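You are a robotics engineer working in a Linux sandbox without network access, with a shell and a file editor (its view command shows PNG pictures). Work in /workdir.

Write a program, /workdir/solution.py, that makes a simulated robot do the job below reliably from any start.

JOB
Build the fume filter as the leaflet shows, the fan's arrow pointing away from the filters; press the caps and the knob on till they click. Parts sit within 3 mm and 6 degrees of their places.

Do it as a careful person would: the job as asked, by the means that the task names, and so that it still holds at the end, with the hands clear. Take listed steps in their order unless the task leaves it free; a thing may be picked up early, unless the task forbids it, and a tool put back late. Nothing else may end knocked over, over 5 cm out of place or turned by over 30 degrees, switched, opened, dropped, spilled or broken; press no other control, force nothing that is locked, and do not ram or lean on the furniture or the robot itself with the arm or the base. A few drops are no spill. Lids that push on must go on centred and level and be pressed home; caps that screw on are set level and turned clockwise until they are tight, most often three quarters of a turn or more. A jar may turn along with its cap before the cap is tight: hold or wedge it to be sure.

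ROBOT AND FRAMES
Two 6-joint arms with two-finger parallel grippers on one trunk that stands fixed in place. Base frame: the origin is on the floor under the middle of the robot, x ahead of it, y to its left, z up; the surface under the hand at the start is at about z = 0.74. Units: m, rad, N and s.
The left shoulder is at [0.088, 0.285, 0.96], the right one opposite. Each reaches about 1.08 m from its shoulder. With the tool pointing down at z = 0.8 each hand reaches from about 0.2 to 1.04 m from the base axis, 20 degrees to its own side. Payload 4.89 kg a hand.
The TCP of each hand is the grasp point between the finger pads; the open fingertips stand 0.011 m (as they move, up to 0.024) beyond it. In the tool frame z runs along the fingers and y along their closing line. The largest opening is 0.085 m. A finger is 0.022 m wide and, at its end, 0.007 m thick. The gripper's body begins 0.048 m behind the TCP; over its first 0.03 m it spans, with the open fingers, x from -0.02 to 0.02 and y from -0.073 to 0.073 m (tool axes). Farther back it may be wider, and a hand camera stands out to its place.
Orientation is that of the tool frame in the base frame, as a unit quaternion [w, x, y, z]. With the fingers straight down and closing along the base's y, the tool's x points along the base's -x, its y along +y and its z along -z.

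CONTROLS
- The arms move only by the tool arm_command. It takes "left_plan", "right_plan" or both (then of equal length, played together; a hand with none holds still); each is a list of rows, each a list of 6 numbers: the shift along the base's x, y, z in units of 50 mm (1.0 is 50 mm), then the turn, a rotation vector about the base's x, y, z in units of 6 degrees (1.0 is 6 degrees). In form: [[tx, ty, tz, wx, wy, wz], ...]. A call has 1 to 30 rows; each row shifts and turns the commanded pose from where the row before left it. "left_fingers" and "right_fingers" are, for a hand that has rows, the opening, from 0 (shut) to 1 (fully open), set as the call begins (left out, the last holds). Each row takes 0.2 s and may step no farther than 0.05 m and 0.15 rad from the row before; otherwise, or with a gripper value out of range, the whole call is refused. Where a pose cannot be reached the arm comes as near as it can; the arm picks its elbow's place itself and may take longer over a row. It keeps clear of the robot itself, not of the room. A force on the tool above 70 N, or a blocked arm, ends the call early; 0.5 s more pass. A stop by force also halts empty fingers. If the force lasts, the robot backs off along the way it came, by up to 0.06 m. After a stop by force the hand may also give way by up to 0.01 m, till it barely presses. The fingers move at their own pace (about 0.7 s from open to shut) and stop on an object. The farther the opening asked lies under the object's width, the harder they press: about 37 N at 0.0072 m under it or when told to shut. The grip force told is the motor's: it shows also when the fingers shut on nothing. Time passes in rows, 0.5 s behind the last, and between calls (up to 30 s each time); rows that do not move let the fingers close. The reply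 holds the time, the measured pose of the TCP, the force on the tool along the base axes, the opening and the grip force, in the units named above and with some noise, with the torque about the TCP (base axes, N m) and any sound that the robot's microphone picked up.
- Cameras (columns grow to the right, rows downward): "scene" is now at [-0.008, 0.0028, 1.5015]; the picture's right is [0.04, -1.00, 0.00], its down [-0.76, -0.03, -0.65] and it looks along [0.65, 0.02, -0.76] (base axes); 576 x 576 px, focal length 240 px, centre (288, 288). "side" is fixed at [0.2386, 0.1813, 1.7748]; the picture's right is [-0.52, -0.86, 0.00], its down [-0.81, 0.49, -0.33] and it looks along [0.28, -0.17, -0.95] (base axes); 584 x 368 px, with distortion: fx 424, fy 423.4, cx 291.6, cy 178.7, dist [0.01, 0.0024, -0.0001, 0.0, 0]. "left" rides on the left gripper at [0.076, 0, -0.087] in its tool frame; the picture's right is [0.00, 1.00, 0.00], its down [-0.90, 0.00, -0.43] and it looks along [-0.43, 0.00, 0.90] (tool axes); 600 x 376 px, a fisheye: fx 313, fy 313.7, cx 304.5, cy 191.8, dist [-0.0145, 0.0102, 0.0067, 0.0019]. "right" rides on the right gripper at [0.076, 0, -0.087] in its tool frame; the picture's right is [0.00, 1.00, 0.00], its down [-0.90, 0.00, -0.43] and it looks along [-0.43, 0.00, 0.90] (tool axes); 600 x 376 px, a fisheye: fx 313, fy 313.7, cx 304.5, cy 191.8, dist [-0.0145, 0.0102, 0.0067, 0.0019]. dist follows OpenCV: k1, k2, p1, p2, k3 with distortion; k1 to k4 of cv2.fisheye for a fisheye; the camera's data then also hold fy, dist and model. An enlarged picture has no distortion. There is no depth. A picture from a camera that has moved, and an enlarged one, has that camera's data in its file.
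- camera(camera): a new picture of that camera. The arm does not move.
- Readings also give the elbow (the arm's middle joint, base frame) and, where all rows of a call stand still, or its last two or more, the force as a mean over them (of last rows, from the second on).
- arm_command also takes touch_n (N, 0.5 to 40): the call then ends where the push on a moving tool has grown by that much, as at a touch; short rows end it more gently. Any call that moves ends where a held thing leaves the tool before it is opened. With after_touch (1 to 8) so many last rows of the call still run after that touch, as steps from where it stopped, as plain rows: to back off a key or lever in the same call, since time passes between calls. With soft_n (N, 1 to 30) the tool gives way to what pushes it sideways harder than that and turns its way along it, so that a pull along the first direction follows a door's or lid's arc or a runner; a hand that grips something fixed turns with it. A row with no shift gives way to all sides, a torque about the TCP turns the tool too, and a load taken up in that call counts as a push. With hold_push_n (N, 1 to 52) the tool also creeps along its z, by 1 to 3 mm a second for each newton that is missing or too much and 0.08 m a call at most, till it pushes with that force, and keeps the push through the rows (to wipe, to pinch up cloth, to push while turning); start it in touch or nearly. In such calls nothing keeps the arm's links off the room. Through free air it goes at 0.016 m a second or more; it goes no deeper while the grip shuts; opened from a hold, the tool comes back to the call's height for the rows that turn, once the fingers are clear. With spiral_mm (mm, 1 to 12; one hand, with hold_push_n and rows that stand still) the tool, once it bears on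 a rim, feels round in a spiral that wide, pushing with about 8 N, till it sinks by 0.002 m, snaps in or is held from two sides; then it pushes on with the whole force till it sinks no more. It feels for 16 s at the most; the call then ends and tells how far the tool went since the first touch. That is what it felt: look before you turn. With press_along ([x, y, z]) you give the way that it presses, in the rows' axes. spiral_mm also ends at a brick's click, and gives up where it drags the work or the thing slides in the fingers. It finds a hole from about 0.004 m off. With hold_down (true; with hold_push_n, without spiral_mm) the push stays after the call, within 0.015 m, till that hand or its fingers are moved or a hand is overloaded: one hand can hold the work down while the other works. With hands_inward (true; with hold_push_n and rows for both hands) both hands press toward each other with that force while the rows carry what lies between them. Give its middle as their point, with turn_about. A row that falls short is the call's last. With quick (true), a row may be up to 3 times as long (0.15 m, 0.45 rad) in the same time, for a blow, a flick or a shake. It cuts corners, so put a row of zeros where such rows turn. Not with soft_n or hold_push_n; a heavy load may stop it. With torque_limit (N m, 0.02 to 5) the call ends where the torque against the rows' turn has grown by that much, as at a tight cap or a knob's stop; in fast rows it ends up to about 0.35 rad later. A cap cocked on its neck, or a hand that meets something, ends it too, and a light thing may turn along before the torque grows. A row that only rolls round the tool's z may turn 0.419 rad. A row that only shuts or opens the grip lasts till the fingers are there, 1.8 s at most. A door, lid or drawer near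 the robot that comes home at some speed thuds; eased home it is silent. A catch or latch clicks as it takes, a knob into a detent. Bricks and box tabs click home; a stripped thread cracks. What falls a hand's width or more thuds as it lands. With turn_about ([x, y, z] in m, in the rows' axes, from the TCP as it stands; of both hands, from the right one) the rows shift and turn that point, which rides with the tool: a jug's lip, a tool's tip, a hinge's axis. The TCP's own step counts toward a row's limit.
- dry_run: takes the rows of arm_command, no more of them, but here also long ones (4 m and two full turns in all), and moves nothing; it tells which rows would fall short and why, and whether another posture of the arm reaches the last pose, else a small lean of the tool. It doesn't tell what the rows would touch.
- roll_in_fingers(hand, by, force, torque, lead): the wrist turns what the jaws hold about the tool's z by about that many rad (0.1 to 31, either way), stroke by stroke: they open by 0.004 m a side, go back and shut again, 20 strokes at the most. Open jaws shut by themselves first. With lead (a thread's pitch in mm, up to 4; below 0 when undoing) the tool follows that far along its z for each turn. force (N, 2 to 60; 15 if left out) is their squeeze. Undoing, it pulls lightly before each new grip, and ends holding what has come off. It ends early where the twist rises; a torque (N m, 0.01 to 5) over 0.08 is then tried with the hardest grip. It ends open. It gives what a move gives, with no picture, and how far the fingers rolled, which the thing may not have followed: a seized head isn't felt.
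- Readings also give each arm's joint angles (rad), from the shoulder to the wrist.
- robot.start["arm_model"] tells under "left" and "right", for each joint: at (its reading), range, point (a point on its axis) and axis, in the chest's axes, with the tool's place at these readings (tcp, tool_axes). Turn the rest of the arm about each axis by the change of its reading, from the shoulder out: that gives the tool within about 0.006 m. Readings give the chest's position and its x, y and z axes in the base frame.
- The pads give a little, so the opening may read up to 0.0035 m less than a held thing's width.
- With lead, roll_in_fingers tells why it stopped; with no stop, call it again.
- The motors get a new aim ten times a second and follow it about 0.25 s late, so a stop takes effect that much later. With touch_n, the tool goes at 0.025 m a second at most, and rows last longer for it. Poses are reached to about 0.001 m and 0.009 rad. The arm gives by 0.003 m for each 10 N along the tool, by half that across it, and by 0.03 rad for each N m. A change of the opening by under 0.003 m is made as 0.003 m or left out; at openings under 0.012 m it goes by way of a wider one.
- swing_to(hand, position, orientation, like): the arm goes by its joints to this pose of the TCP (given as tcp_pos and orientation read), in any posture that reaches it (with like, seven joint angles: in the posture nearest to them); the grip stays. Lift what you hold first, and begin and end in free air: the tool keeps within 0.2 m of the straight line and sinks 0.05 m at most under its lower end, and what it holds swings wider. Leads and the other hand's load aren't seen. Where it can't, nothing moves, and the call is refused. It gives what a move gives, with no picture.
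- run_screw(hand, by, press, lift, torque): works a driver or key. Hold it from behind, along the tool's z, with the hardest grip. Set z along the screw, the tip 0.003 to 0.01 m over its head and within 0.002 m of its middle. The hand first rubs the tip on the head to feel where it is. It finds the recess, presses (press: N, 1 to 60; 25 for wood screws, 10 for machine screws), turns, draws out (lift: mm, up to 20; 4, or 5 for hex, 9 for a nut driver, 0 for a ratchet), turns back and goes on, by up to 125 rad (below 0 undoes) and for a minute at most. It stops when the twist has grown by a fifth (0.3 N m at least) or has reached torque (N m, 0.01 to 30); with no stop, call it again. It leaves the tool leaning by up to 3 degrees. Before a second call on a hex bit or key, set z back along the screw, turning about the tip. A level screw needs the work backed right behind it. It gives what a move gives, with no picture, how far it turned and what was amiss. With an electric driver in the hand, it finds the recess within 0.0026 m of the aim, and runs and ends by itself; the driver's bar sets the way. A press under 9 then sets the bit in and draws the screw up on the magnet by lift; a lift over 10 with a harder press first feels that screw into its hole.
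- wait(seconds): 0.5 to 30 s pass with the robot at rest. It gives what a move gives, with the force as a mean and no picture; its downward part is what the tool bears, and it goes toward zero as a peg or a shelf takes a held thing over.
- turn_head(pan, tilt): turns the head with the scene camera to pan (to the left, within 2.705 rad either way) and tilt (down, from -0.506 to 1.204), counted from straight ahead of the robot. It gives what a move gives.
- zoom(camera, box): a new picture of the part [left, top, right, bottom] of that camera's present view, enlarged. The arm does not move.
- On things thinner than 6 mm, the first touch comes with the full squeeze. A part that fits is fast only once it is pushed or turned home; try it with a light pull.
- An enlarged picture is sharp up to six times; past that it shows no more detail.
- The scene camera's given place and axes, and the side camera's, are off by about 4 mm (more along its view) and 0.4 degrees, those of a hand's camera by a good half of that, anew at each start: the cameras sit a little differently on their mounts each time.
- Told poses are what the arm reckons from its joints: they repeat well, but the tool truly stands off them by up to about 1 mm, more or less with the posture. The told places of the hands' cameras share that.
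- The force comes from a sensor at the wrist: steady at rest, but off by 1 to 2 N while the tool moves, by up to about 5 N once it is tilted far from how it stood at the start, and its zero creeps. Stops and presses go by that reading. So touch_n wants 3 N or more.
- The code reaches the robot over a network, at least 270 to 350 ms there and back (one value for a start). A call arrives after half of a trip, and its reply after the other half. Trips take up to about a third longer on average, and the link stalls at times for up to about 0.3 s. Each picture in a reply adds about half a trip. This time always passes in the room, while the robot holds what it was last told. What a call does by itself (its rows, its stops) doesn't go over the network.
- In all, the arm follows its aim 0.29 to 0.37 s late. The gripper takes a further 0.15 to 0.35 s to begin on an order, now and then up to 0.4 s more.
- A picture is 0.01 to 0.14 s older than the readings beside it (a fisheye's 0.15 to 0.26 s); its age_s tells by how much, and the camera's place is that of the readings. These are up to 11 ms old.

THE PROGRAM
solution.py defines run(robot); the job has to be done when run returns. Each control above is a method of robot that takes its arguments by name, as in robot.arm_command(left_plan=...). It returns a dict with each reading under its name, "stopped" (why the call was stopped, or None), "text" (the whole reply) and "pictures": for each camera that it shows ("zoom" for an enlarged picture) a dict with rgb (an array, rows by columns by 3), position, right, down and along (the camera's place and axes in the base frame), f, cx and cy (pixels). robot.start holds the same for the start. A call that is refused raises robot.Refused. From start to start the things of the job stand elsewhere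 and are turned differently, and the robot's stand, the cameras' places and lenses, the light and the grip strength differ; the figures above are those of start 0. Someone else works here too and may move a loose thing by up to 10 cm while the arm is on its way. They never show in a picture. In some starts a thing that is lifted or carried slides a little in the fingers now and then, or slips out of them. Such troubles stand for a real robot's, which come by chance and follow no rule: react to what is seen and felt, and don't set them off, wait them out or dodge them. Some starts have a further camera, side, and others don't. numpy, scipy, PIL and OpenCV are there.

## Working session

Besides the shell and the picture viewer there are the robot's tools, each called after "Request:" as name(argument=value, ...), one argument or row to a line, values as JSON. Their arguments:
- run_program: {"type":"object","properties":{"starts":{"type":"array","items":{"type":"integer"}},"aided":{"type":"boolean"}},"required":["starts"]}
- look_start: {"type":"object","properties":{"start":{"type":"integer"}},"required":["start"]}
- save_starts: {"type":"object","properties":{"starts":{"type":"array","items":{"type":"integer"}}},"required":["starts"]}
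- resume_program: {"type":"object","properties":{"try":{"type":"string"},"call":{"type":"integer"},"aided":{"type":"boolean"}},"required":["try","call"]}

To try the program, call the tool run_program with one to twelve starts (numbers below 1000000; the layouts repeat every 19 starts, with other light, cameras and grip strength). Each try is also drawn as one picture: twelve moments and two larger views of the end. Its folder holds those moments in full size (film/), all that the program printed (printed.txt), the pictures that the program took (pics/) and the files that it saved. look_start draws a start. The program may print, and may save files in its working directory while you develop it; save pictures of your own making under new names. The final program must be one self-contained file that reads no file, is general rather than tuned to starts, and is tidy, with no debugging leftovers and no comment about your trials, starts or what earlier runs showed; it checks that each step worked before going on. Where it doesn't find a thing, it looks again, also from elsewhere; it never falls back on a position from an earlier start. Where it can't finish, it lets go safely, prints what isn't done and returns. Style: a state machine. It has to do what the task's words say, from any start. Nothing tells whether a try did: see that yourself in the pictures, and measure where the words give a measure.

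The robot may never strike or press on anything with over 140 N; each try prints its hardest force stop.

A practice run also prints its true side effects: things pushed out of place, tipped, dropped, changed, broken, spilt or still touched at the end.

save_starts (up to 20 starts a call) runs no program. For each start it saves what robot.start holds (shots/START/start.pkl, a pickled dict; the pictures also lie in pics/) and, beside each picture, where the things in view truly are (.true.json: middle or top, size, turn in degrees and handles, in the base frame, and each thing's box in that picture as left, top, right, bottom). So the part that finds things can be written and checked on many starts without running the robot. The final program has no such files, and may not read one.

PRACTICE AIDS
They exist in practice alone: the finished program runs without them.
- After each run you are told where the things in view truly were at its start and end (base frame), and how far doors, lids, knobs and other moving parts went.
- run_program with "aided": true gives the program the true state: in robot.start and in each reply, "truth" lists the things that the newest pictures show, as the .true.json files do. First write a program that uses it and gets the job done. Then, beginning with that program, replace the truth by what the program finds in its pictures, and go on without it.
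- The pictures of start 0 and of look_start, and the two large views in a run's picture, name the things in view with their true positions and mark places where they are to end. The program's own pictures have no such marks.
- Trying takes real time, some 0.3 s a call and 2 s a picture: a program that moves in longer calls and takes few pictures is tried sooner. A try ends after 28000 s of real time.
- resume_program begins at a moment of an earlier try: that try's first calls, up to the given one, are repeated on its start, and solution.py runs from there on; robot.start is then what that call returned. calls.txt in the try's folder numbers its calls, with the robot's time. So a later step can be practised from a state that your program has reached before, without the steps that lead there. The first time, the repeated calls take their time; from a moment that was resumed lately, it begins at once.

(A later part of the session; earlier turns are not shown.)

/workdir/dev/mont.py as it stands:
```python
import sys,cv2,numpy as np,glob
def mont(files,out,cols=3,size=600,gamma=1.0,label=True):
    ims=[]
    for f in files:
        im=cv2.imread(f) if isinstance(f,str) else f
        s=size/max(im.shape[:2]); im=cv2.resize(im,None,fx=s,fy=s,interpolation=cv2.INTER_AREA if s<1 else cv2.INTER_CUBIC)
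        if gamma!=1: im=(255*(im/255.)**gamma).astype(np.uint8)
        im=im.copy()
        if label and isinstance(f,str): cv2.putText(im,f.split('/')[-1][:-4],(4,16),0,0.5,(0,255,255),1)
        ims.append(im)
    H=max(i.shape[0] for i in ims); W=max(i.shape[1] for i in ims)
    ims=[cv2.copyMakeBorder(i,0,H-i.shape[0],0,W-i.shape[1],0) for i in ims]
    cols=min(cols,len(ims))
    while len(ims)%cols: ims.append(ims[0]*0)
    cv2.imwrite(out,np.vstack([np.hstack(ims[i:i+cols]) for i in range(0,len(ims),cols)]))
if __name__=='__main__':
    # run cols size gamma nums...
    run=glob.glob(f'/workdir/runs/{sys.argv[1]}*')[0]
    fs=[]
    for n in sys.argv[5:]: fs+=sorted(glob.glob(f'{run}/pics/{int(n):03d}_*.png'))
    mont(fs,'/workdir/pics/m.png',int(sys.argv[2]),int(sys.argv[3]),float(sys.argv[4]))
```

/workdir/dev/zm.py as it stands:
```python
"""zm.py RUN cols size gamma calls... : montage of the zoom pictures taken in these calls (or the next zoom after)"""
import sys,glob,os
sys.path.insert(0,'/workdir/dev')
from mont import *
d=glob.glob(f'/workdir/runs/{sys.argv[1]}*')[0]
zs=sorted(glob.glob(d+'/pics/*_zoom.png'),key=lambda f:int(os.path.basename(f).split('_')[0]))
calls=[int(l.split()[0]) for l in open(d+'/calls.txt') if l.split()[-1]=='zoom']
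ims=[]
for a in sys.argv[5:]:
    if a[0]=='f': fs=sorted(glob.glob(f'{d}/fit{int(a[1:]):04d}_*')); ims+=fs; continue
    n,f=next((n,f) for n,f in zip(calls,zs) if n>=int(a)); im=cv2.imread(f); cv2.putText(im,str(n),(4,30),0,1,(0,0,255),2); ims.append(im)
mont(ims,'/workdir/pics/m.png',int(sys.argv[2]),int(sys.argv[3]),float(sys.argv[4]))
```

```bash
cd /workdir && sed -n 275,336p dev/src/50_task.py; cat dev/src/40_plan.py
```

```text
            back = level(arm.shoulder - over)
            while arm.posture(pose(over, DOWN))[0] < 0.03:
                over = over + 0.01 * back
            aside = 0.1 * np.cross(Z, back)
            for yaw, d in ((-1.7, 0), (0, aside + 0.04 * back), (0, -aside + 0.04 * back), (0, 0), (1.7, 0)):
                arm.travel(pose(over + d, turn((heading(-back) + yaw) * Z) @ DOWN), FULL_OPENING)
                pictures.append(arm.look(apply(self.base, corners([box(-120, 120, -114, 70, 0, 30)]))))
            self.base, good = calibrate(arm, pictures, self.base, (20, 20, 0.01, 0.01, 0.01, 5))
            if good < 4:
                return self.find_base
            balance(arm, pictures, self.base)
            survey += self.views(area, 0.25)
        survey += self.views(self.free_spot(None), 0.16)
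        self.trays = [b for area in self.areas()[:2] for b in find_tray(survey, area, self.screens())]
        self.take_stock(survey, self.base[:3, 3], np.array([0.3, 0.62]))
        order = [shape for shape, _ in STEPS]
        self.steps.sort(key=lambda step: (order.index(step[0]), -(self.base @ step[1])[0, 3] * (step[0] is not CARBON)))
        self.ready, self.doubt = True, 6
        return self.choose

    def choose(self):
        """Picks the part, the hand and the grasp for the next step."""
        if not self.steps:
            return self.finish
        parts = [part for part in self.loose if part.shape is self.shape]
        for part in parts:
            if self.shape.folds and same(self.shape, part.pose, self.seat, SEATED, SQUARE):
                self.loose.remove(part)
                return self.tick_off(part.pose)
        parts = self.strays() or parts
        if not parts:
            return self.search
        self.move = self.easiest(parts)
        if np.isinf(self.move.cost):
            return self.doubt_part()
        self.use(self.move.arm)
        return self.inspect

    def tick_off(self, T):
        self.built.append((self.shape, inverse(self.base) @ T))
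        self.steps.pop(0)
        self.visits, self.sweeps, self.fumbles, self.last_seen = Counter(), 0, 0, None
        self.barred, self.shoves, self.phantoms, self.clutter = [], [], [], self.clutter[:0]
        return self.choose

    def doubt_part(self):
        self.loose.remove(self.part)
        self.phantoms.append((self.part.shape, self.part.pose))
        self.last_seen = self.part.pose[:3, 3]
        return self.search

    def search(self):
        """Looks for the next part: first where it was last, then all over the table, each time from other sides."""
        if self.last_seen is not None:
            centre, reach, variant, self.last_seen = self.last_seen, 0.16, 0, None
        else:
            centre = self.areas()[(self.sweeps + (self.shape in (POST, WINDOW, LID))) % 3]
            reach, variant = 0.25, (1, -1, 0)[self.sweeps // 3 % 3]
            self.sweeps += 1
            if self.sweeps % 3 == 0:
                self.phantoms = []
        pictures = self.views(centre, reach, variant)
# ---------------------------------------------------------------- choosing hand and grasp

# A window is held by its upper edge and let go this far above its seat: lower down the fingers would meet the filters.
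WINDOW_DROP = 20.5 * MM
FARTHEST = 0.92
TILTS = np.radians([0, 10, -10, 20, -20, 28, -28, 36, -36, 45, -45])


@dataclass(eq=False)
class Grasp:
    """The tool's pose in a part's frame, the width between the pads, and how far down its sides they go.

    With no width, the shut fingertips drag the part by its top or, with no depth either, push its side.
    """
    tool: np.ndarray
    width: float
    depth: float
    cost: float

    @property
    def opening(self):
        return min(self.width + 11 * MM, FULL_OPENING) if self.width else 0.0

    @property
    def release(self):
        return max(self.width + 3.5 * MM, 13 * MM)


@dataclass
class Move:
    """One move of a part: to its place (final), to where it is easier to take, or to the other hand, which takes it (onward)."""
    cost: float
    part: Part
    arm: Arm
    grasp: Grasp
    start: np.ndarray
    goal: np.ndarray
    final: bool = False
    onward: "Move" = None


@functools.cache
def gripper_skin(opening):
    boxes = gripper_boxes(opening)
    return skin(boxes[:4], 3 * MM), skin(boxes[4:], 8 * MM)


def round_grasps(shape):
    """Grasps of a cap or knob: the lower corner of the leaning fingertips goes down beside it almost to its floor.

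    Between rails it goes only just past the middle, which holds the part well enough to carry it.
    """
    for (closing, up), tilt in itertools.product([(s * Y, up) for s in (1, -1) for up in AXES[:4]] + [(Z, X), (-Z, X)], TILTS):
        side, width, top, share = np.cross(up, closing), 2 * abs(closing @ shape.half), abs(up @ shape.half), abs(tilt) / TILTS.max()
        R = turn(tilt * closing) @ np.c_[side, closing, -up]
        way = 1 if R[:, 0] @ up <= 0 else -1
        for depth, beyond, cost in [(2 * top - (2.5 - share) * MM, 11 - 7 * share, 0)] + [(top + MM, 1, 1.5)] * int(share == 1):
            corner = (top - depth) * up + way * beyond * MM * side
            yield Grasp(pose(corner - R @ [way * 11 * MM, 0, fingertip(width)], R), width, depth, cost)


@functools.cache
def grasps(shape):
    """Grasps over each face of a shape, leaning about the line along which the fingers close."""
    if not shape.folds:
        return list(round_grasps(shape))
    middle, half = (3 * MM * Z, np.array([38, 7, 11]) * MM) if shape is LID else (np.zeros(3), shape.half)
    deep = WINDOW_DROP - 0.5 * MM if shape is WINDOW else 22 * MM
    slides = {WINDOW: (14, 34, 60), LID: (0,)}.get(shape, (0, -18, 18, -32, 32))
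    found = []
    for closing, up in itertools.product(AXES, [Z] if shape is LID else AXES):
        width, top, side = 2 * abs(closing @ half), abs(up @ half), np.cross(up, closing)
        if closing @ up or width > 0.082 or shape is LID and closing[0]:
            continue
        full = min(deep, 2 * top - min(0.4 * top, 2.5 * MM))
        depths = (full, 0.011) if full > 0.015 and shape is not LID else (full,)
        for depth, tilt, slide in itertools.product(depths, TILTS, slides):
            R, inset = turn(tilt * closing) @ np.c_[side, closing, -up], min(depth / 2, top)
            reach = (depth - inset - 11 * MM * abs(np.sin(tilt))) / np.cos(tilt)
            tool = pose(middle + (top - inset) * up + slide * MM * side + (reach - fingertip(width)) * R[:, 2], R)
            if (abs(slide) + 8) * MM < abs(side @ half) and distance(apply(tool, gripper_skin(width)[1]), shape.boxes) > 2 * MM:
                awkward = abs(slide - slides[0]) / 32 + (width > 0.05) + 2 * (depth < full) + 2 * abs(tilt) * (full < 0.015)
                found.append(Grasp(tool, width, depth, awkward))
    return found


def alike(shape, T):
    """All poses in which a shape looks as it does at T."""
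    folds = shape.folds or 24
    return [T @ pose(R=turn(2 * np.pi * k / folds * Z) @ turn(flip * np.pi * X))
            for k in range(folds) for flip in range(1 + shape.reversible)]


class Relief:
    """How high things stand around a place, on a millimetre grid that is turned like the place."""
    SIZE = 900

    def __init__(self, T, boxes, floor=TABLE_Z):
        self.boxes = boxes
        self.to_grid = inverse(pose(T[:3, 3] * [1, 1, 0], turn(heading(T[:3, 0]) * Z)))
        heights = np.full((self.SIZE, self.SIZE), floor, np.float32)
        for points in sorted((apply(self.to_grid, corners([b])) for b in boxes), key=lambda points: points[:, 2].max()):
            hull = cv2.convexHull(((points[:, :2] / MM + self.SIZE / 2) * 16).astype(np.int32))
            cv2.fillConvexPoly(heights, hull, max(points[:, 2].max(), floor), shift=4)
        self.heights = {margin: cv2.dilate(heights, np.ones((2 * margin + 1,) * 2)) for margin in (0, 3, 10, 45)}

    def gap(self, points, margin):
        """How far points, given in the grid's frame, stay above everything within margin (mm) of them."""
        cells = (points[:, :2] / MM + (self.SIZE + 1) / 2).astype(int).clip(0, self.SIZE - 1)
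        return (points[:, 2] - self.heights[margin][cells[:, 1], cells[:, 0]]).min()


def shunned(tool, barred):
    """How much a tool pose is like those that have failed."""
    return sum((tool[:3, 1] @ B[:3, 1]) ** 2 * np.exp(-(np.linalg.norm(tool[:2, 3] - B[:2, 3]) / 0.018) ** 2)
               * (2 + 2 * near(tool, B, 1, 0.3)) for B in barred)


def grazing(tool, grasp, clutter):
    """How much the fingers would come down on or close to rails and pins."""
    x, y, z = apply(inverse(tool), clutter).T
    inside = np.minimum.reduce([11 * MM - np.abs(x), grasp.opening / 2 + 13 * MM - np.abs(y), np.abs(y) - grasp.width / 2, fingertip(grasp.width) - z])
    return min(np.clip(inside / MM + 4, 0, 5).sum() / 15, 15) + 2 * (inside > -0.5 * MM).any()


def hold_costs(shape, poses, options, arms, relief, clutter=np.zeros((0, 3)), barred=(), on_base=False, limit=np.inf):
    """For each arm and grasp (whose own cost is below the limit), how awkward it is to hold a shape in the best of these poses, and which that is."""
    costs = np.full((len(poses), len(arms), len(options)), np.inf)
    screens = [(B, half) for B, half in relief.boxes if distance(poses[0][None, :3, 3] + 0.05 * Z, [(B, half)], 1) < 0.1]
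    for (i, T), (k, grasp) in itertools.product(enumerate(poses), enumerate(options)):
        if T[2, :3] @ grasp.tool[:3, 2] > -0.66 or grasp.cost > limit:
            continue
        tool, opening = T @ grasp.tool, grasp.release if on_base else grasp.opening
        fingers, body = (apply(relief.to_grid @ tool, points) for points in gripper_skin(opening))
        if relief.gap(fingers, 0) < 0.3 * MM or relief.gap(body, 3) < 3 * MM:
            continue
        tilt = np.arccos(min(-tool[2, 2], 1))
        cost = (tilt / 0.5) ** 2 + on_base * (tilt / 0.55) ** 4 + 0.7 * (relief.gap(fingers, 3) < 0) + 0.7 * (relief.gap(body, 10) < 8 * MM)
        cost += grazing(tool, grasp, clutter) + shunned(tool, barred)
        cost += 1.5 * hidden(T[None, :3, 3] + 0.015 * Z, arms[0].eye(shifted(tool, 0.03 * Z))[:3, 3], screens, 0)[0]
        high = shifted(tool, (CARRY_Z + 0.005 - bottom(shape, T)) * Z)
        for j, (arm, other) in enumerate(zip(arms, arms[::-1])):
            _, _, roll, housing = arm.posture(tool)
            apart = np.linalg.norm(np.array([tool[:2, 3], housing[0, :2]]) - other.rest[:2, 3], axis=1).min()
            if (apart > 0.26 and arm.reaches(tool) and relief.gap(apply(relief.to_grid, housing), 45) > 0.06
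                    and arm.reaches(high if on_base else shifted(tool, 0.045 * upward(tool)))):
                stretch = min(np.exp(-arm.posture(high)[0] / 0.015), 2)
                costs[i, j, k] = cost + 0.08 * roll ** 2 + stretch + 3 * max(-arm.side * (tool[1, 3] - arm.middle), 0)
    return costs.min(0), costs.argmin(0)


def resting_poses(shape, spot):
    """The ways in which a shape can be set down safely at a spot on the table."""
    ups = [Z] if shape in (LID, POST) else [up for up in AXES if shape.half[up == 0].min() > 4.5 * MM] if shape.folds else [Z, X]
    return [pose(spot + abs(up @ shape.half) * Z, turn(yaw * Z) @ upended(up)) for up in ups for yaw in np.radians(np.arange(0, 360, 30))]


def let_go(shape, T):
    """How high a shape may be let go that is to rest at T: a round part may drop a little."""
    return shifted(T, 5.5 * MM * (not shape.folds) * Z)


def meeting(shape, first, last, arms, spot):
    """The easiest way to pass a part from hand to hand over the spot: cost, giver, both grasps and the part's pose."""
    tools = np.array([grasp.tool for grasp in grasps(shape)])
    apart = np.linalg.norm(tools[:, None, :3, 3] - tools[:, :3, 3], axis=2) > 0.034
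    crossing = np.abs(tools[:, :3, 2] @ tools[:, :3, 2].T - 0.1) < 0.45
    totals = np.where(apart & crossing, first[:, :, None] + last[::-1, None], np.inf)
    pairs = np.argwhere(np.isfinite(totals))
    for j, k, m in pairs[np.argsort(totals[tuple(pairs.T)])[:4000]]:
        give, take = grasps(shape)[k], grasps(shape)[m]
        down, across = unit(give.tool[:3, 2] + take.tool[:3, 2]), unit(give.tool[:3, 2] - take.tool[:3, 2]) * arms[j].side
        R = np.array([np.cross(across, down), -across, -down])
        T = pose(spot + 0.23 * Z - R @ take.tool[:3, 3], R)
        if (arms[j].reaches(T @ give.tool, 0.02) and arms[1 - j].reaches(T @ take.tool, 0.02)
                and distance(apply(give.tool, np.vstack(gripper_skin(give.opening))),
                             placed(take.tool, gripper_boxes(take.opening + 0.01))) > 6 * MM):
            return totals[j, k, m], j, k, m, T
    return np.inf, 0, 0, 0, None


def poking(point, R):
    """The tool pose, turned by R, in which the shut fingertips just touch a point from above."""
    tips = gripper_skin(0)[0] @ R.T
    return pose(point - tips[tips[:, 2] < tips[:, 2].min() + MM].mean(0), R)


def cheapest(costs):
    index = np.unravel_index(costs.argmin(), costs.shape)
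    return costs[index], *index


class Planner:
    """The ways to get a part that lies among other things to its goal or, if it has none yet, out of the way."""

    def __init__(self, part, goal, arms, others, clutter, barred):
        self.part, self.goal, self.arms, self.others, self.barred = part, goal, arms, others, barred
        self.clutter = clutter[np.linalg.norm(clutter - part.pose[:3, 3], axis=1) < 0.12]
        self.shape = shape = part.shape
        # The pads roll a lying post square as they close.
        self.grasps, self.starts = grasps(shape), alike(shape, unrolled(part.pose) if shape is POST else part.pose)
        self.own = np.array([grasp.cost for grasp in self.grasps])
        self.relief = Relief(part.pose, others, min(bottom(shape, part.pose), TABLE_Z + TRAY))
        first, self.which = hold_costs(shape, self.starts, self.grasps, arms, self.relief, self.clutter, barred)
        self.first, self.last = first + self.own, first + np.inf
        if goal is not None:
            goals = alike(shape, shifted(goal, WINDOW_DROP * (shape is WINDOW) * Z))
            self.last, self.ending = hold_costs(shape, goals, self.grasps, arms, Relief(goal, others), on_base=True, limit=9 * shape.folds)
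        self.direct = self.move(*cheapest(self.first + self.finishing(part.pose)))

    def finishing(self, T):
        """A part that has a top goes to the base only after it has been seen standing upright."""
        return self.last if self.shape.reversible or T[2, 2] > 0.9 else self.last + np.inf

    def move(self, cost, j, k, destination=None):
        final = destination is None and np.isfinite(cost)
        return Move(cost, self.part, self.arms[j], self.grasps[k], self.starts[self.which[j, k]],
                    alike(self.shape, self.goal)[self.ending[j, k]] if final else destination, final)

    def staged(self, spot):
        """The first move of the easiest way, with stops at the spot or a change of hands over it."""
        shape, rests, relief = self.shape, resting_poses(self.shape, spot), Relief(pose(spot), self.others)
        holding = functools.partial(hold_costs, options=self.grasps, arms=self.arms, relief=relief, limit=1.6 + (shape.half.min() < 0.007))
        takes = np.array([holding(shape, [T], barred=self.barred)[0] for T in rests])
        puts = np.array([holding(shape, [let_go(shape, T)])[0] for T in rests]) if self.barred or not shape.folds else takes
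        by_rest = puts + (np.inf if self.goal is not None else np.array([2.0 * (T[2, 2] < 0.9) for T in rests])[:, None, None])
        for _ in range(3 * (self.goal is not None)):
            to_go = (takes + self.own + np.minimum([self.finishing(T) for T in rests], by_rest.min(0))).min((1, 2))
            by_rest = puts + 3 + to_go[:, None, None]
        cost, n, j, k = cheapest(self.first + by_rest)
        moves = [self.direct, self.move(cost, j, k, rests[n])]
        if shape.reversible:
            cost, j, k, m, T = meeting(shape, self.first, self.last + self.own + 5, self.arms, spot)
            if T is not None:
                moves.append(self.move(cost, j, k, T))
                moves[-1].onward = self.move(0, 1 - j, m)
        return min(moves, key=lambda move: move.cost)

    def ways_out(self, spot):
        """Short slides of the part, each with how much harder it makes the easiest way over the table to the spot; the best first."""
        T, step, middle = self.part.pose, 5, Relief.SIZE // 2
        rails = [(pose(point), np.full(3, MM / 2)) for point in self.clutter]
        limits = [(pose([x, spot[1], TABLE_Z]), np.array([0.1, 0.7, 0.1])) for x in (spot[0] - 0.17, FARTHEST + 0.1)]
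        heights = Relief(T, self.others + rails + limits).heights[0] - 2 * MM
        foot = Relief(T, self.part.boxes).heights[0][middle - 130:middle + 131, middle - 130:middle + 131] > TABLE_Z + MM
        toil, underside = np.float32(1), T[2, 3] - abs(upper_axis(T) @ self.shape.half)
        for height, weight in ((bottom(self.shape, T), 0.1), (underside, 3)):
            overlap = cv2.filter2D((heights > height).astype(np.float32), -1, foot.astype(np.float32))
            toil = toil + weight * np.sqrt(overlap[::step, ::step].clip(0))

        def cells(points):
            return tuple(((apply(self.relief.to_grid, points)[..., 1::-1] / MM + middle) / step).round().astype(int).clip(0, len(toil) - 1).T)

        to_go = np.full_like(toil, 1e9)
        to_go[cells(spot)] = 0
        for k in range(2 * len(toil)):
            to_go = np.minimum(to_go, toil + cv2.erode(to_go, cv2.getStructuringElement(k % 2, (3, 3))))
        found = []
        for angle, length in itertools.product(np.radians(np.arange(0, 360, 15)), (0.025, 0.05) if self.shape.folds else (0.025,)):
            way = length * turn(angle * Z) @ X
            spent = toil[cells(T[:3, 3] + np.outer(np.linspace(0.1, 1, 10), way))].mean() * length / MM / step
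            gained = to_go[cells(T[:3, 3])] - to_go[cells(T[:3, 3] + way)]
            found.append((6 * (1 - min(gained / spent, 1)) + 0.025 / length, way))
        return sorted(found, key=lambda option: option[0])

    def strokes(self, way):
        """The fingertips' poses for dragging the part this way by its top, and for pushing it from behind."""
        shape, T, ahead = self.shape, self.part.pose, level(way)
        turns = [turn((heading(way) + yaw) * Z) @ turn(tilt * Y) @ DOWN for yaw in np.arange(8) * np.pi / 4 for tilt in TILTS[[0, 3, 4, 7, 8]]]
        slope, points, drags, pushes = np.arccos(min(np.abs(T[2, :3]).max(), 1)), core(shape, T), [], []
        for axis in [0 * Z] + [axis for axis in AXES if np.linalg.norm(T[:2, :3] @ (axis * shape.half)) > 0.02]:
            point, off = apply(T, 0.55 * axis * shape.half), 0.7 * abs(np.cross(ahead, T[:3, :3] @ axis)[2])
            top = point + (1 - entry(point + Z, -Z[None], self.part.boxes, 0)[0] - 2 * MM) * Z
            drags += [Grasp(inverse(T) @ poking(top, R), 0, 0.03, off + 14 * slope + 3 * (not shape.folds)) for R in turns]
            lane = points[np.abs((points - point) @ np.cross(Z, ahead)) < 9 * MM]
            rear = lane[lane @ ahead < (lane @ ahead).min() + 5 * MM]
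            behind = point + ((rear[0] - point) @ ahead - (0.021 if np.ptp(points[:, 2]) < 0.03 else 0.038)) * ahead
            behind[2] -= self.relief.gap(apply(self.relief.to_grid, behind + np.outer(np.linspace(0, 1, 9), way)), 10) - 2 * MM
            if behind[2] < rear[:, 2].max():
                pushes += [Grasp(inverse(T) @ poking(behind, R), 0, 0, 1 + 2 * off) for R in turns]
        return drags, pushes

    def shoved(self, spot, earlier):
        """The best stroke of the shut fingers for sliding the part toward the spot, other than those made from here before."""
        shape, T, best = self.shape, self.part.pose, self.move(np.inf, 0, 0)
        around, earlier = Relief(T, self.others + self.part.boxes), [move for move in earlier if near(move.start, T, 0.012, np.pi)]
        for detour, way in self.ways_out(spot)[:30]:
            for options, relief in zip(self.strokes(way), (self.relief, around)) if detour < best.cost else ():
                extra = [detour + option.cost + sum(max(level(way) @ level((move.goal - move.start)[:3, 3]), 0) ** 4
                                                    * (6 if move.grasp.depth == option.depth else 1.5) for move in earlier) for option in options]
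                if min(extra, default=np.inf) > best.cost:
                    continue
                costs = hold_costs(shape, [T], options, self.arms, relief, self.clutter, self.barred)[0] + extra
                for k in np.flatnonzero(costs.min(0) < best.cost):
                    later = sum(hold_costs(shape, [shifted(T, share * way)], [options[k]], self.arms, self.relief, self.clutter)[0] for share in (0.5, 1))
                    cost, j = cheapest(costs[:, k] + later[:, 0] / 4)
                    best = Move(cost, self.part, self.arms[j], options[k], T, shifted(T, way)) if cost < best.cost else best
        return best
```

```bash
cd /workdir && cat dev/lg.sh; dev/lg.sh 020_start174 225 300 200
```

```text
#!/bin/bash
# lg.sh RUN FROM TO : log lines between two call numbers
awk -v a=$2 -v b=$3 '{if(match($0,/#[0-9]+/)) n=substr($0,RSTART+1,RLENGTH-1)+0} n>=a&&n<=b' /workdir/runs/$1*/log.txt | sed -E 's/ +/ /g; s/stopped in row ([0-9]+) \([a-z]+ hand\): /r\1 /; s/; the row.s line, as far along as the tool got//' | cut -c1-${4:-170}
 #225 578s l 11r [ 826.1 47. 855.4] F [ 0.1 0.1 -1.2] o 15.9 
 settled 7 [-0.23 -0.04 0.75] [-0.05 0.17 -0.05]
insert [6 carbon cassette] #225 578s cpu 77 height 20.7
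 #226 582s l 17r touch_n=6 [ 826.5 47. 834.6] F [-0.9 0.7 3.5] o 15.9 
release [6 carbon cassette] #226 582s cpu 77 height -0.1
 #227 585s l 5r fingers=0.23 [ 826.5 47. 834.6] F [ 0.1 0. -0.5] o 20.0 
 #228 586s l 1r [ 826.5 47. 834.6] F [ 0.1 0. -0.2] o 20.0 
 #229 588s l 5r [ 826.3 46.9 861.9] F [ 0. 0.2 -0.6] o 20.0 
check [6 carbon cassette] #229 588s cpu 77 
 #230 591s l 7r [ 826.2 45.6 899.5] F [-0.2 0.1 -0.7] o 20.0 
 #231 594s l 5r fingers=1.0 [ 826.2 45.6 899.5] F [-0.3 0.2 -0.4] o 85.3 
 #232 595s l 1r [ 826.2 45.6 899.5] F [-0.2 0.2 -0.4] o 85.3 
 fit#233 assembly s=2 q=0.68 [-0.05 0.03 -0.13 0.01 -0.01 -0.04]
 fit#233 carbon cassette s=0.6 q=0.96 [ 0.26 -0.46 -0.01 0.17 0.02 0.06]
 fit#233 carbon cassette s=1 q=0.96 [ 0.28 -0.44 -5.02 0.21 -0. 0.06]
choose [7 carbon cassette] #233 595s cpu 77 
inspect [7 carbon cassette] #233 595s cpu 82 
 #234 604s l 15r fingers=1.0 [ 708.1 424.4 911.3] F [ 0.4 0. -0.2] o 85.3 
 fit#235 carbon cassette s=4 q=0.82 [ 1. -0.41 -0.36 0.41 0.19 0.32]
 merit=0.82
approach [7 carbon cassette] #235 604s cpu 87 left cost 0.5 final Drag tilt 0 of carbon cassette way [-0.05, 0.0] at [709. 424. 789. 0. -0. -90.]
 #236 613s l 9r fingers=0.0 [ 709.3 424.5 885.8] F [ 0. 0.2 0. ] o 0.0 
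 settled 0 [-0.02 0.4 -0.35] [-0.11 0.23 0.34]
 #237 616s l 10r touch_n=5 [ 709.3 424.5 852.3] F [ 0.3 0. 0.4] o 0.0 r10 TOUCH 
 #238 618s l 2r [ 709.4 424.3 854. ] F [ 0.3 0. -0.2] o 0.0 
shove [7 carbon cassette] #238 618s cpu 87 
 #239 622s l 16r _push_n=5 s_along=[ 0 0 -1] [ 660.2 424.3 862.7] F [ 1. -0.8 9.5] o 0.0 
 #240 624s l 6r [ 659.2 424.4 897.8] F [-0.4 0. -0.9] o 0.0 
search [7 carbon cassette] #240 624s cpu 87 
 #241 628s l 13r fingers=1.0 [ 587.1 346.8 1044.6] F [-0.3 0.1 -0.9] o 84.8 
 #243 632s l 14r fingers=1.0 [ 700.2 425.2 1024.7] F [ 0.7 0. -0.3] o 84.8 
 #245 636s l 14r fingers=1.0 [ 588.7 502.7 1043.9] F [ 0.2 -0.1 0. ] o 84.8 
 stock [ 659. 424. 789.] new: carbon cassette 0.79 [709, 424, 789, 0, 0, 90] | cap 0.59 [722, 313, 756, 0, 0, 0] | cap 0.56 [766, 315, 755, 5, 8, 0] gone: [] moved: []
choose [7 carbon cassette] #246 636s cpu 98 
inspect [7 carbon cassette] #246 636s cpu 103 
 #247 657s l 13r fingers=1.0 [ 708.4 424.5 911.9] F [-0.3 0.4 -0.2] o 84.8 
 fit#248 carbon cassette s=4 q=0.95 [ 0.95 -0.22 -0.47 -0. 0.21 0.03]
 merit=0.95
approach [7 carbon cassette] #248 657s cpu 109 left cost 3.7 final Drag tilt 0 of carbon cassette way [-0.018, 0.018] at [709. 424. 789. 0. -0. 90.]
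 #249 666s l 7r fingers=0.0 [ 709.9 424.2 885.6] F [ 0.1 0.4 0.1] o 0.0 
 settled 0 [ 0.41 0.24 -0.55] [ 0.11 -0. 0. ]
 #250 669s l 10r touch_n=5 [ 710. 424.1 852.5] F [-0.7 -0.2 1.9] o 0.0 
shove [7 carbon cassette] #250 669s cpu 109 
 #251 673s l 16r _push_n=5 s_along=[ 0 0 -1] [ 692.6 442. 852.1] F [ 2. 0.4 4.8] o 0.0 
 #252 676s l 6r [ 691.7 441.8 889.8] F [-0.2 -0.2 -0.9] o 0.0 
search [7 carbon cassette] #252 676s cpu 109 
 #253 679s l 13r fingers=1.0 [ 620. 364.7 1043.9] F [-0.8 0.6 -1. ] o 84.8 
 #255 684s l 14r fingers=1.0 [ 732.2 442.3 1025.2] F [ 0.6 -0.3 -0.7] o 84.8 
 #257 688s l 17r fingers=1.0 [ 605.3 509.3 1042.1] F [ 0. -0.2 -0.5] o 84.8 
 stock [ 692. 442. 789.] new: carbon cassette 0.75 [708, 424, 789, 127, 127, 0] gone: [] moved: [('cap', [1, 0, 0, 0, 0, 0]), ('knob', [1, 0, 0, 0, 0, 0])]
choose [7 carbon cassette] #258 688s cpu 118 
inspect [7 carbon cassette] #258 688s cpu 123 
 #259 707s l 16r fingers=1.0 [ 731.6 423.7 911.5] F [-0.1 0.5 -0.1] o 84.8 
 fit#260 carbon cassette s=4 q=0.94 [ 0.46 -0.15 -0.17 0.07 0.13 0.06]
 merit=0.94
approach [7 carbon cassette] #260 707s cpu 129 left cost 3.7 final Drag tilt 0 of carbon cassette way [-0.018, 0.018] at [708. 423. 789. 127. 127. -0.]
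 #261 717s l 7r fingers=0.0 [ 708.1 423.5 886.3] F [ 0.3 0.6 0.2] o 0.0 
 settled 0 [ 0.02 0.04 0.15] [ 0.34 -0. 0. ]
 #262 720s l 10r touch_n=5 [ 707.8 423.3 852.3] F [-0.3 0.4 2.6] o 0.0 
shove [7 carbon cassette] #262 720s cpu 129 
 #263 724s l 16r _push_n=5 s_along=[ 0 0 -1] [ 690.5 440.5 852.5] F [ 2.5 0.6 4.3] o 0.0 
 #264 727s l 6r [ 690.1 440.7 890.5] F [ 0.3 -0.4 -0.8] o 0.0 
search [7 carbon cassette] #264 727s cpu 129 
 #265 730s l 13r fingers=1.0 [ 617.7 364.2 1044.2] F [-0.1 0.3 -0.9] o 85.3 
 #267 735s l 14r fingers=1.0 [ 731.8 442.4 1025. ] F [ 1. 0. -0.5] o 85.3 
 #269 740s l 17r fingers=1.0 [ 603.7 508.8 1042.5] F [ 0.3 0.3 -0.7] o 85.3 
 stock [ 690. 441. 789.] new: carbon cassette 0.73 [707, 424, 789, 0, 0, -90] gone: [] moved: [('cap', [0, 0, 0, 0, 0, 0])]
choose [7 carbon cassette] #270 740s cpu 139 
inspect [7 carbon cassette] #270 740s cpu 144 
 #271 760s l 18r fingers=1.0 [ 706.7 423.7 911. ] F [ 0. 0.4 0. ] o 85.3 
 fit#272 carbon cassette s=4 q=0.82 [ 0.95 0.42 -0.64 0.42 0.17 0.09]
 merit=0.82
approach [7 carbon cassette] #272 760s cpu 149 left cost 4.2 final Drag tilt 0 of carbon cassette way [0.006, -0.024] at [708. 424. 789. -0. -0. -90.]
 #273 769s l 7r fingers=0.0 [ 707.9 423.9 886.1] F [-0.3 0. -0.2] o 0.0 
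 settled 0 [-0.03 -0.24 -0.05] [-0.23 -0.03 -0.05]
 #274 772s l 10r touch_n=5 [ 707.9 423.8 852.4] F [-0.3 0.1 3.3] o 0.0 
shove [7 carbon cassette] #274 772s cpu 149 
 #275 776s l 16r _push_n=5 s_along=[ 0 0 -1] [ 714.4 400. 849.9] F [ 0. 0.2 -0.4] o 0.0 
 #276 779s l 6r [ 714.5 399.6 889.9] F [-0.3 0.4 -1. ] o 0.0 
search [7 carbon cassette] #276 779s cpu 149 
 #277 782s l 11r fingers=1.0 [ 642.1 323.6 1044.2] F [-0.5 0.1 -1.1] o 85.3 
 #279 786s l 14r fingers=1.0 [ 755.3 400.8 1025. ] F [ 0.8 -0.6 -1. ] o 85.3 
 #281 791s l 14r fingers=1.0 [ 643.7 478.5 1044. ] F [ 0.5 -0.2 -0.6] o 85.3 
 stock [ 714. 400. 789.] new: carbon cassette 0.74 [708, 424, 789, 0, 0, -90] gone: [] moved: [('knob', [0, 0, 0, 0, 0, 0])]
choose [7 carbon cassette] #282 791s cpu 159 
inspect [7 carbon cassette] #282 791s cpu 165 
 #283 811s l 17r fingers=1.0 [ 708. 424.5 911.3] F [ 0. 0.3 -0.5] o 85.3 
 fit#284 carbon cassette s=4 q=0.78 [ 1.03 0.09 -0.36 -0.06 0.2 -0.08]
 merit=0.78
approach [7 carbon cassette] #284 811s cpu 170 left cost 6.2 final Drag tilt 0 of carbon cassette way [0.048, -0.013] at [709. 424. 789. 0. 0. -90.]
 #285 821s l 7r fingers=0.0 [ 708.3 424.6 886.3] F [ 0.1 -0.1 -0.4] o 0.0 
 settled 0 [-0.44 0.14 0.15] [ 0. -0. 0.13]
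 #286 824s l 10r touch_n=5 [ 708.4 424.5 852.6] F [-0.4 0.1 3. ] o 0.0 
shove [7 carbon cassette] #286 824s cpu 170 
 #287 828s l 16r _push_n=5 s_along=[ 0 0 -1] [ 757.1 411.5 859.1] F [-0.1 0.1 -0.6] o 0.0 
 #288 830s l 6r [ 757. 411.6 899.5] F [-0.2 -0.1 -1.3] o 0.0 
search [7 carbon cassette] #288 830s cpu 170 
 #289 834s l 10r fingers=1.0 [ 684.3 334.1 1043.7] F [-0.1 -0.1 -1.1] o 85.3 
 #291 838s l 14r fingers=1.0 [ 798.5 413.2 1025.2] F [ 0.8 -0.1 -0.7] o 85.3 
 #293 843s l 15r fingers=1.0 [ 678.5 483.1 1043.8] F [ 0.2 -0.1 -1.1] o 85.3 
 stock [ 757. 412. 789.] new: carbon cassette 0.73 [708, 424, 789, 0, 0, -90] gone: [] moved: [('cap', [0, 0, 0, 0, 0, 0]), ('cap', [0, 0, 0, -3, -5, 0])]
choose [7 carbon cassette] #294 843s cpu 180 
inspect [7 carbon cassette] #294 843s cpu 185 
 #295 862s l 15r fingers=1.0 [ 707.5 424.2 911.5] F [ 0.1 -0.2 -0.5] o 85.3 
 fit#296 carbon cassette s=4 q=0.95 [ 0.64 -0.09 -0.41 -0.02 0.24 0.11]
 merit=0.95
approach [7 carbon cassette] #296 862s cpu 191 left cost 6.3 final Drag tilt 0 of carbon cassette way [-0.035, -0.035] at [708. 424. 789. 0. 0. -90.]
 #297 872s l 7r fingers=0.0 [ 708.1 423.9 885.9] F [ 0.1 -0.2 -0.3] o 0.0 
 settled 0 [-0.08 0.11 -0.25] [ 0.23 -0.23 0.23]
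 #298 875s l 10r touch_n=5 [ 708. 423.8 852.4] F [ 0.2 -0.2 1.5] o 0.0 
shove [7 carbon cassette] #298 875s cpu 191 
 #299 879s l 16r _push_n=5 s_along=[ 0 0 -1] [ 673.5 388.7 844.6] F [-0.2 0.1 -0.9] o 0.0 
 #300 882s l 6r [ 672.9 388.4 884.7] F [-0.1 -0.5 -1.3] o 0.0 
search [7 carbon cassette] #300 882s cpu 191 
```

```bash
cd /workdir && cat dev/lab.py dev/t6.py; ls runs/020_start174 | head -30; python3 dev/zm.py 020_start174 2 600 1 235 f235 242 244
```

```text
"""dev helpers: load sources, data, draw overlays"""
import glob,pickle,json,sys,os
for f in sorted(glob.glob('/workdir/dev/src/[0-7]*.py')): exec(compile(open(f).read(),f,'exec'),globals())
sys.path.insert(0,'/workdir/dev')
from mont import mont
np.set_printoptions(precision=2,suppress=True,linewidth=160)
class Cam:
    def __init__(s): s.correction=np.eye(4); s.gain=np.ones(3)
def load8(path):
    d=pickle.load(open(path,'rb')); cams={n:Cam() for n in('left','right',None)}
    for p in d['pics']:
        p['pic']=Picture(p['data'],cams[p['hand']],placed(p['tool'],gripper_boxes(p['opening'])) if p['hand'] else [])
    d['cams']=cams
    return d
def draw(pic,items,gamma=0.7,up=1):
    im=(255*(pic.rgb[...,::-1]/255)**gamma).astype(np.uint8).copy()
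    if up!=1: im=cv2.resize(im,None,fx=up,fy=up,interpolation=cv2.INTER_CUBIC)
    for it in items:
        shape,T=it[:2]; others=it[2] if len(it)>2 else ()
        pts,al,out,sh,_=outline(shape,T,pic,others)
        if not len(pts): continue
        a=(pic.project(pts-al*0.6)+.5)*up-.5; b=(pic.project(pts+al*0.6)+.5)*up-.5
        for p,q in zip(a,b): cv2.line(im,tuple((p*16).astype(int).tolist()),tuple((q*16).astype(int).tolist()),(255,0,255),1,cv2.LINE_AA,4)
    return im
def show(T): return np.r_[T[:3,3]*1000,np.degrees(turn_of(T[:3,:3]))]
def dimfit(builder,D,free,groups,widths,spread,cam_sig=(1e-9,1e-9),others=(),verbose=True):
    """groups: list of dict(T,pics,cam); joint fit of dims, poses, camera corrections"""
    n=len(free)
    for g in groups: g.setdefault('T0',g['T'].copy())
    for width in np.array(widths)*MM:
        S=builder(D); dE=[]
        for k in free:
            for eps in(1e-3,-1e-3):
                E2=builder({**D,k:D[k]+eps}).edges
                if E2.shape==S.edges.shape: dE.append((E2-S.edges)/eps); break
            else: dE.append(S.edges*0)
        dE=np.array(dE).reshape(n,*S.edges.shape)
        N=n+12*len(groups); H=np.zeros((N,N)); b=np.zeros(N); H[:n,:n]+=np.eye(n)/2.0**2; res=[]
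        for gi,g in enumerate(groups):
            sl=np.r_[np.arange(n),n+12*gi+np.arange(12)]
            st=np.diag(1/np.square(list(g.get('spread',spread))+[cam_sig[0]]*3+[cam_sig[1]]*3))
            T=g['T']; c=g['cam'].correction
            gone=np.r_[T[:3,3]-g['T0'][:3,3],turn_of(T[:3,:3]@g['T0'][:3,:3].T),c[:3,3],turn_of(c[:3,:3])]*np.r_[np.ones(6),np.ones(6)*(cam_sig[0]>1e-8)]
            H[np.ix_(sl[n:],sl[n:])]+=st; b[sl[n:]]-=st@gone
            for pic in g['pics']:
                J,offs,ws,sc=probe(S,T,pic,g.get('others',others),np.diag([width]*3+[0]*3))
                if not len(J): continue
                _,_,out,_,keep=outline(S,T,pic,g.get('others',others))
                Jd=np.stack([((dE[i][keep,:3]@T[:3,:3].T+dE[i][keep,12:13]*out)*J[:,:3]).sum(1) for i in range(n)],1) if n else np.zeros((len(J),0))
                J=np.c_[Jd,J]
                ag=ws/(1+(offs/np.hypot(1.2,width*sc)[:,None])**2)**2; bi=ag.argmax(1); r_=np.arange(len(J))
                off,w=offs[r_,bi],ag[r_,bi]/np.hypot(.8,.3*MM*sc)**2
                H[np.ix_(sl,sl)]+=J.T@(J*w[:,None]); b[sl]+=J.T@(w*off); res.append(np.c_[off,w])
        x=np.linalg.solve(H,b)
        for i,k in enumerate(free): D[k]+=x[i]
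        for gi,g in enumerate(groups):
            s=x[n+12*gi:n+12*gi+12]; g['T']=nudged(g['T'],s[:6]); g['cam'].correction=g['cam'].correction@pose(s[6:9],turn(s[9:]))
    sd=np.sqrt(np.diag(np.linalg.inv(H)))[:n]; res=np.vstack(res)
    if verbose: print(' '.join(f'{k}={D[k]:.2f}({s:.2f})' for k,s in zip(free,sd)),'| median px',np.median(np.abs(res[:,0])).round(2))
def run_pics(run,nums=None):
    """Pictures of a run's zooms (hand cameras), with the corrections of its first snapshot"""
    d=glob.glob(f'/workdir/runs/{run}*')[0]; snap=pickle.load(open(sorted(glob.glob(d+'/snap*.pkl'))[0],'rb'))
    zs=sorted(glob.glob(d+'/pics/*_zoom.json'),key=lambda f:int(os.path.basename(f).split('_')[0]))
    calls=[int(l.split()[0]) for l in open(d+'/calls.txt') if l.split()[-1]=='zoom']
    hand,o,state={}, {}, ('l',85)
    import re
    lines={int(m.group(1)):(m.group(2),float(m.group(3))) for m in (re.match(r'\s+#(\d+) \d+s ([lr]) .* o ([\d.]+)',l) for l in open(d+'/log.txt')) if m}
    out={}
    for n,f in zip(calls,zs):
        if nums is not None and n not in nums: continue
        data=json.load(open(f)); data['rgb']=cv2.imread(f[:-4]+'png')[...,::-1]
        if len(data['rgb'])!=600: continue
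        h,op=lines[max(k for k in lines if k<n)]; a=snap['arms'][h=='r']; cam=Cam(); cam.correction=a[0]; cam.gain=snap.get('gains',[np.ones(3)]*2)[h=='r']
        out[n]=Picture(data,cam,placed(camera_pose(data)@inverse(a[3]),gripper_boxes(op/1000))); out[n].data=data
    return out,snap
SH=dict(BASE=BASE, POST=POST, LID=LID, SCREEN=SCREEN, PLEATED=PLEATED, CARBON=CARBON, FAN=FAN, GRILLE=GRILLE, WINDOW=WINDOW, CAP=CAP, KNOB=KNOB)
class FakeRobot:
    class Refused(Exception): pass
    def __init__(s): s.start=pickle.load(open('/workdir/shots/0/start.pkl','rb'))
def job_at(run,n):
    """a Job as it was at the last snapshot at or before call n"""
    d=glob.glob(f'/workdir/runs/{run}*')[0]; f=[f for f in sorted(glob.glob(d+'/snap*.pkl')) if int(f[-8:-4])<=n][-1]
    snap=pickle.load(open(f,'rb')); job=Job(FakeRobot())
    job.base,job.leaflet=snap['base'],snap['leaflet']; job.loose=[Part(SH[s],T,m) for s,T,m,c in snap['loose']]; job.ready=True; job.clutter=snap.get('clutter',job.clutter); job.barred=snap.get('barred',[])
    job.built,job.steps=([(SH[s],T) for s,T in snap[k]] for k in('built','steps'))
    job.trays=snap['trays'] if 'trays' in snap else old_trays(run,job); job.exact=int(snap['n'])==n and 'trays' in snap
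    for arm,a in zip(job.arms,snap['arms']):
        arm.correction,arm.middle,arm.mount,arm.keep_out,arm.shoulder=a[0],a[1],a[3],job.leaflet,a[4]; arm.pose=arm.aloft(arm.rest)
    return job
def old_trays(run,job):
    f=glob.glob(f'/workdir/runs/{run}*')[0]+'/trays.pkl'
    if not os.path.exists(f):
        pics,snap=run_pics(run,range(1,45)); P=[pics[k] for k in sorted(pics)]; j=Job(FakeRobot()); j.base,j.leaflet=snap['base'],snap['leaflet']
        pickle.dump([b for area in j.areas()[:2] for b in find_tray(P[5:8]+P[13:16],area,j.screens())],open(f,'wb'))
    return pickle.load(open(f,'rb'))
"""plan + ideal execution of shoves on stuck cases"""
from lab import *
import time
CASES=[('017_start115',345,GRILLE),('017_start130',301,CARBON),('017_start117',306,CARBON),('017_start117',321,CARBON),('017_start117',333,CARBON),('017_start131',148,POST),('017_start121',308,CARBON),('017_start119',510,CAP),('017_start114',633,CAP),('017_start119',545,CAP)]
EXTRA={('017_start117',333):[911, 9, 758, -71, -62, -53],('017_start131',148):[714, 200, 760, 51, 100, 108]}
def desc(m): 
    t=m.start@m.grasp.tool
    kind='final' if m.final else 'hand' if m.onward else 'stage' if m.grasp.width else 'drag' if m.grasp.depth else 'push'
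    return f"{m.part.shape.name} {show(m.start)[:3].round()} {m.arm.name} {kind} {m.cost:.1f} tool {(t[:3,3]*1000).round()} z {t[:3,2].round(1)} y {t[:3,1].round(1)}"+(f" way {((m.goal-m.start)[:2,3]*1000).round()}" if not m.grasp.width and np.isfinite(m.cost) else '')
for run,n,shape in [CASES[int(i)] for i in sys.argv[1:]]:
    job=job_at(run,n); print(run,n)
    if (run,n) in EXTRA: v=np.array(EXTRA[run,n],float); job.loose.append(Part(shape,rested(shape,pose(v[:3]*MM,turn(np.radians(v[3:])))),.8))
    if shape is CAP:
        P=run_pics(run,range(n,n+4))[0]; P=P[min(k for k in P if k>n)]
        parts=[min((p for p in job.loose if p.shape is CAP),key=lambda p:np.linalg.norm(P.project(p.pose[:3,3])-300))]
        job.clutter=find_clutter(P,parts[0].pose,job.trays,job.boxes())
    for k in range(5):
        t=time.time()
        if shape is not CAP: parts=job.strays() or [p for p in job.loose if p.shape is job.shape and (abs(p.pose[2,2])<.9 or abs(p.pose[2,3]-.789)>.003)]
        m=job.easiest(parts); print('  ',desc(m),f'{time.time()-t:.0f}s',flush=True)
        if shape is CAP and k==0: print('   forced',desc(job.planner(parts[0]).shoved(job.free_spot(parts[0]),[])))
        if m.grasp.width or np.isinf(m.cost): break
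        job.shoves.append(m)
        if not os.environ.get('STUCK'): m.part.pose=m.goal
calls.txt
film
film.png
fit0048_post4.jpg
fit0056_assembly6.jpg
fit0056_post0.6.jpg
fit0056_post4.jpg
fit0059_assembly1.5.jpg
fit0059_post0.6.jpg
fit0059_post4.jpg
fit0073_assembly2.jpg
fit0073_post0.6.jpg
fit0076_post4.jpg
fit0084_assembly6.jpg
fit0084_post0.6.jpg
fit0084_post4.jpg
fit0087_assembly1.5.jpg
fit0087_post0.6.jpg
fit0087_post4.jpg
fit0100_assembly2.jpg
fit0100_post0.6.jpg
fit0103_post4.jpg
fit0112_assembly6.jpg
fit0112_post0.6.jpg
fit0115_assembly1.5.jpg
fit0115_post0.6.jpg
fit0129_assembly2.jpg
fit0129_post0.6.jpg
fit0129_post1.jpg
fit0131_post4.jpg
```

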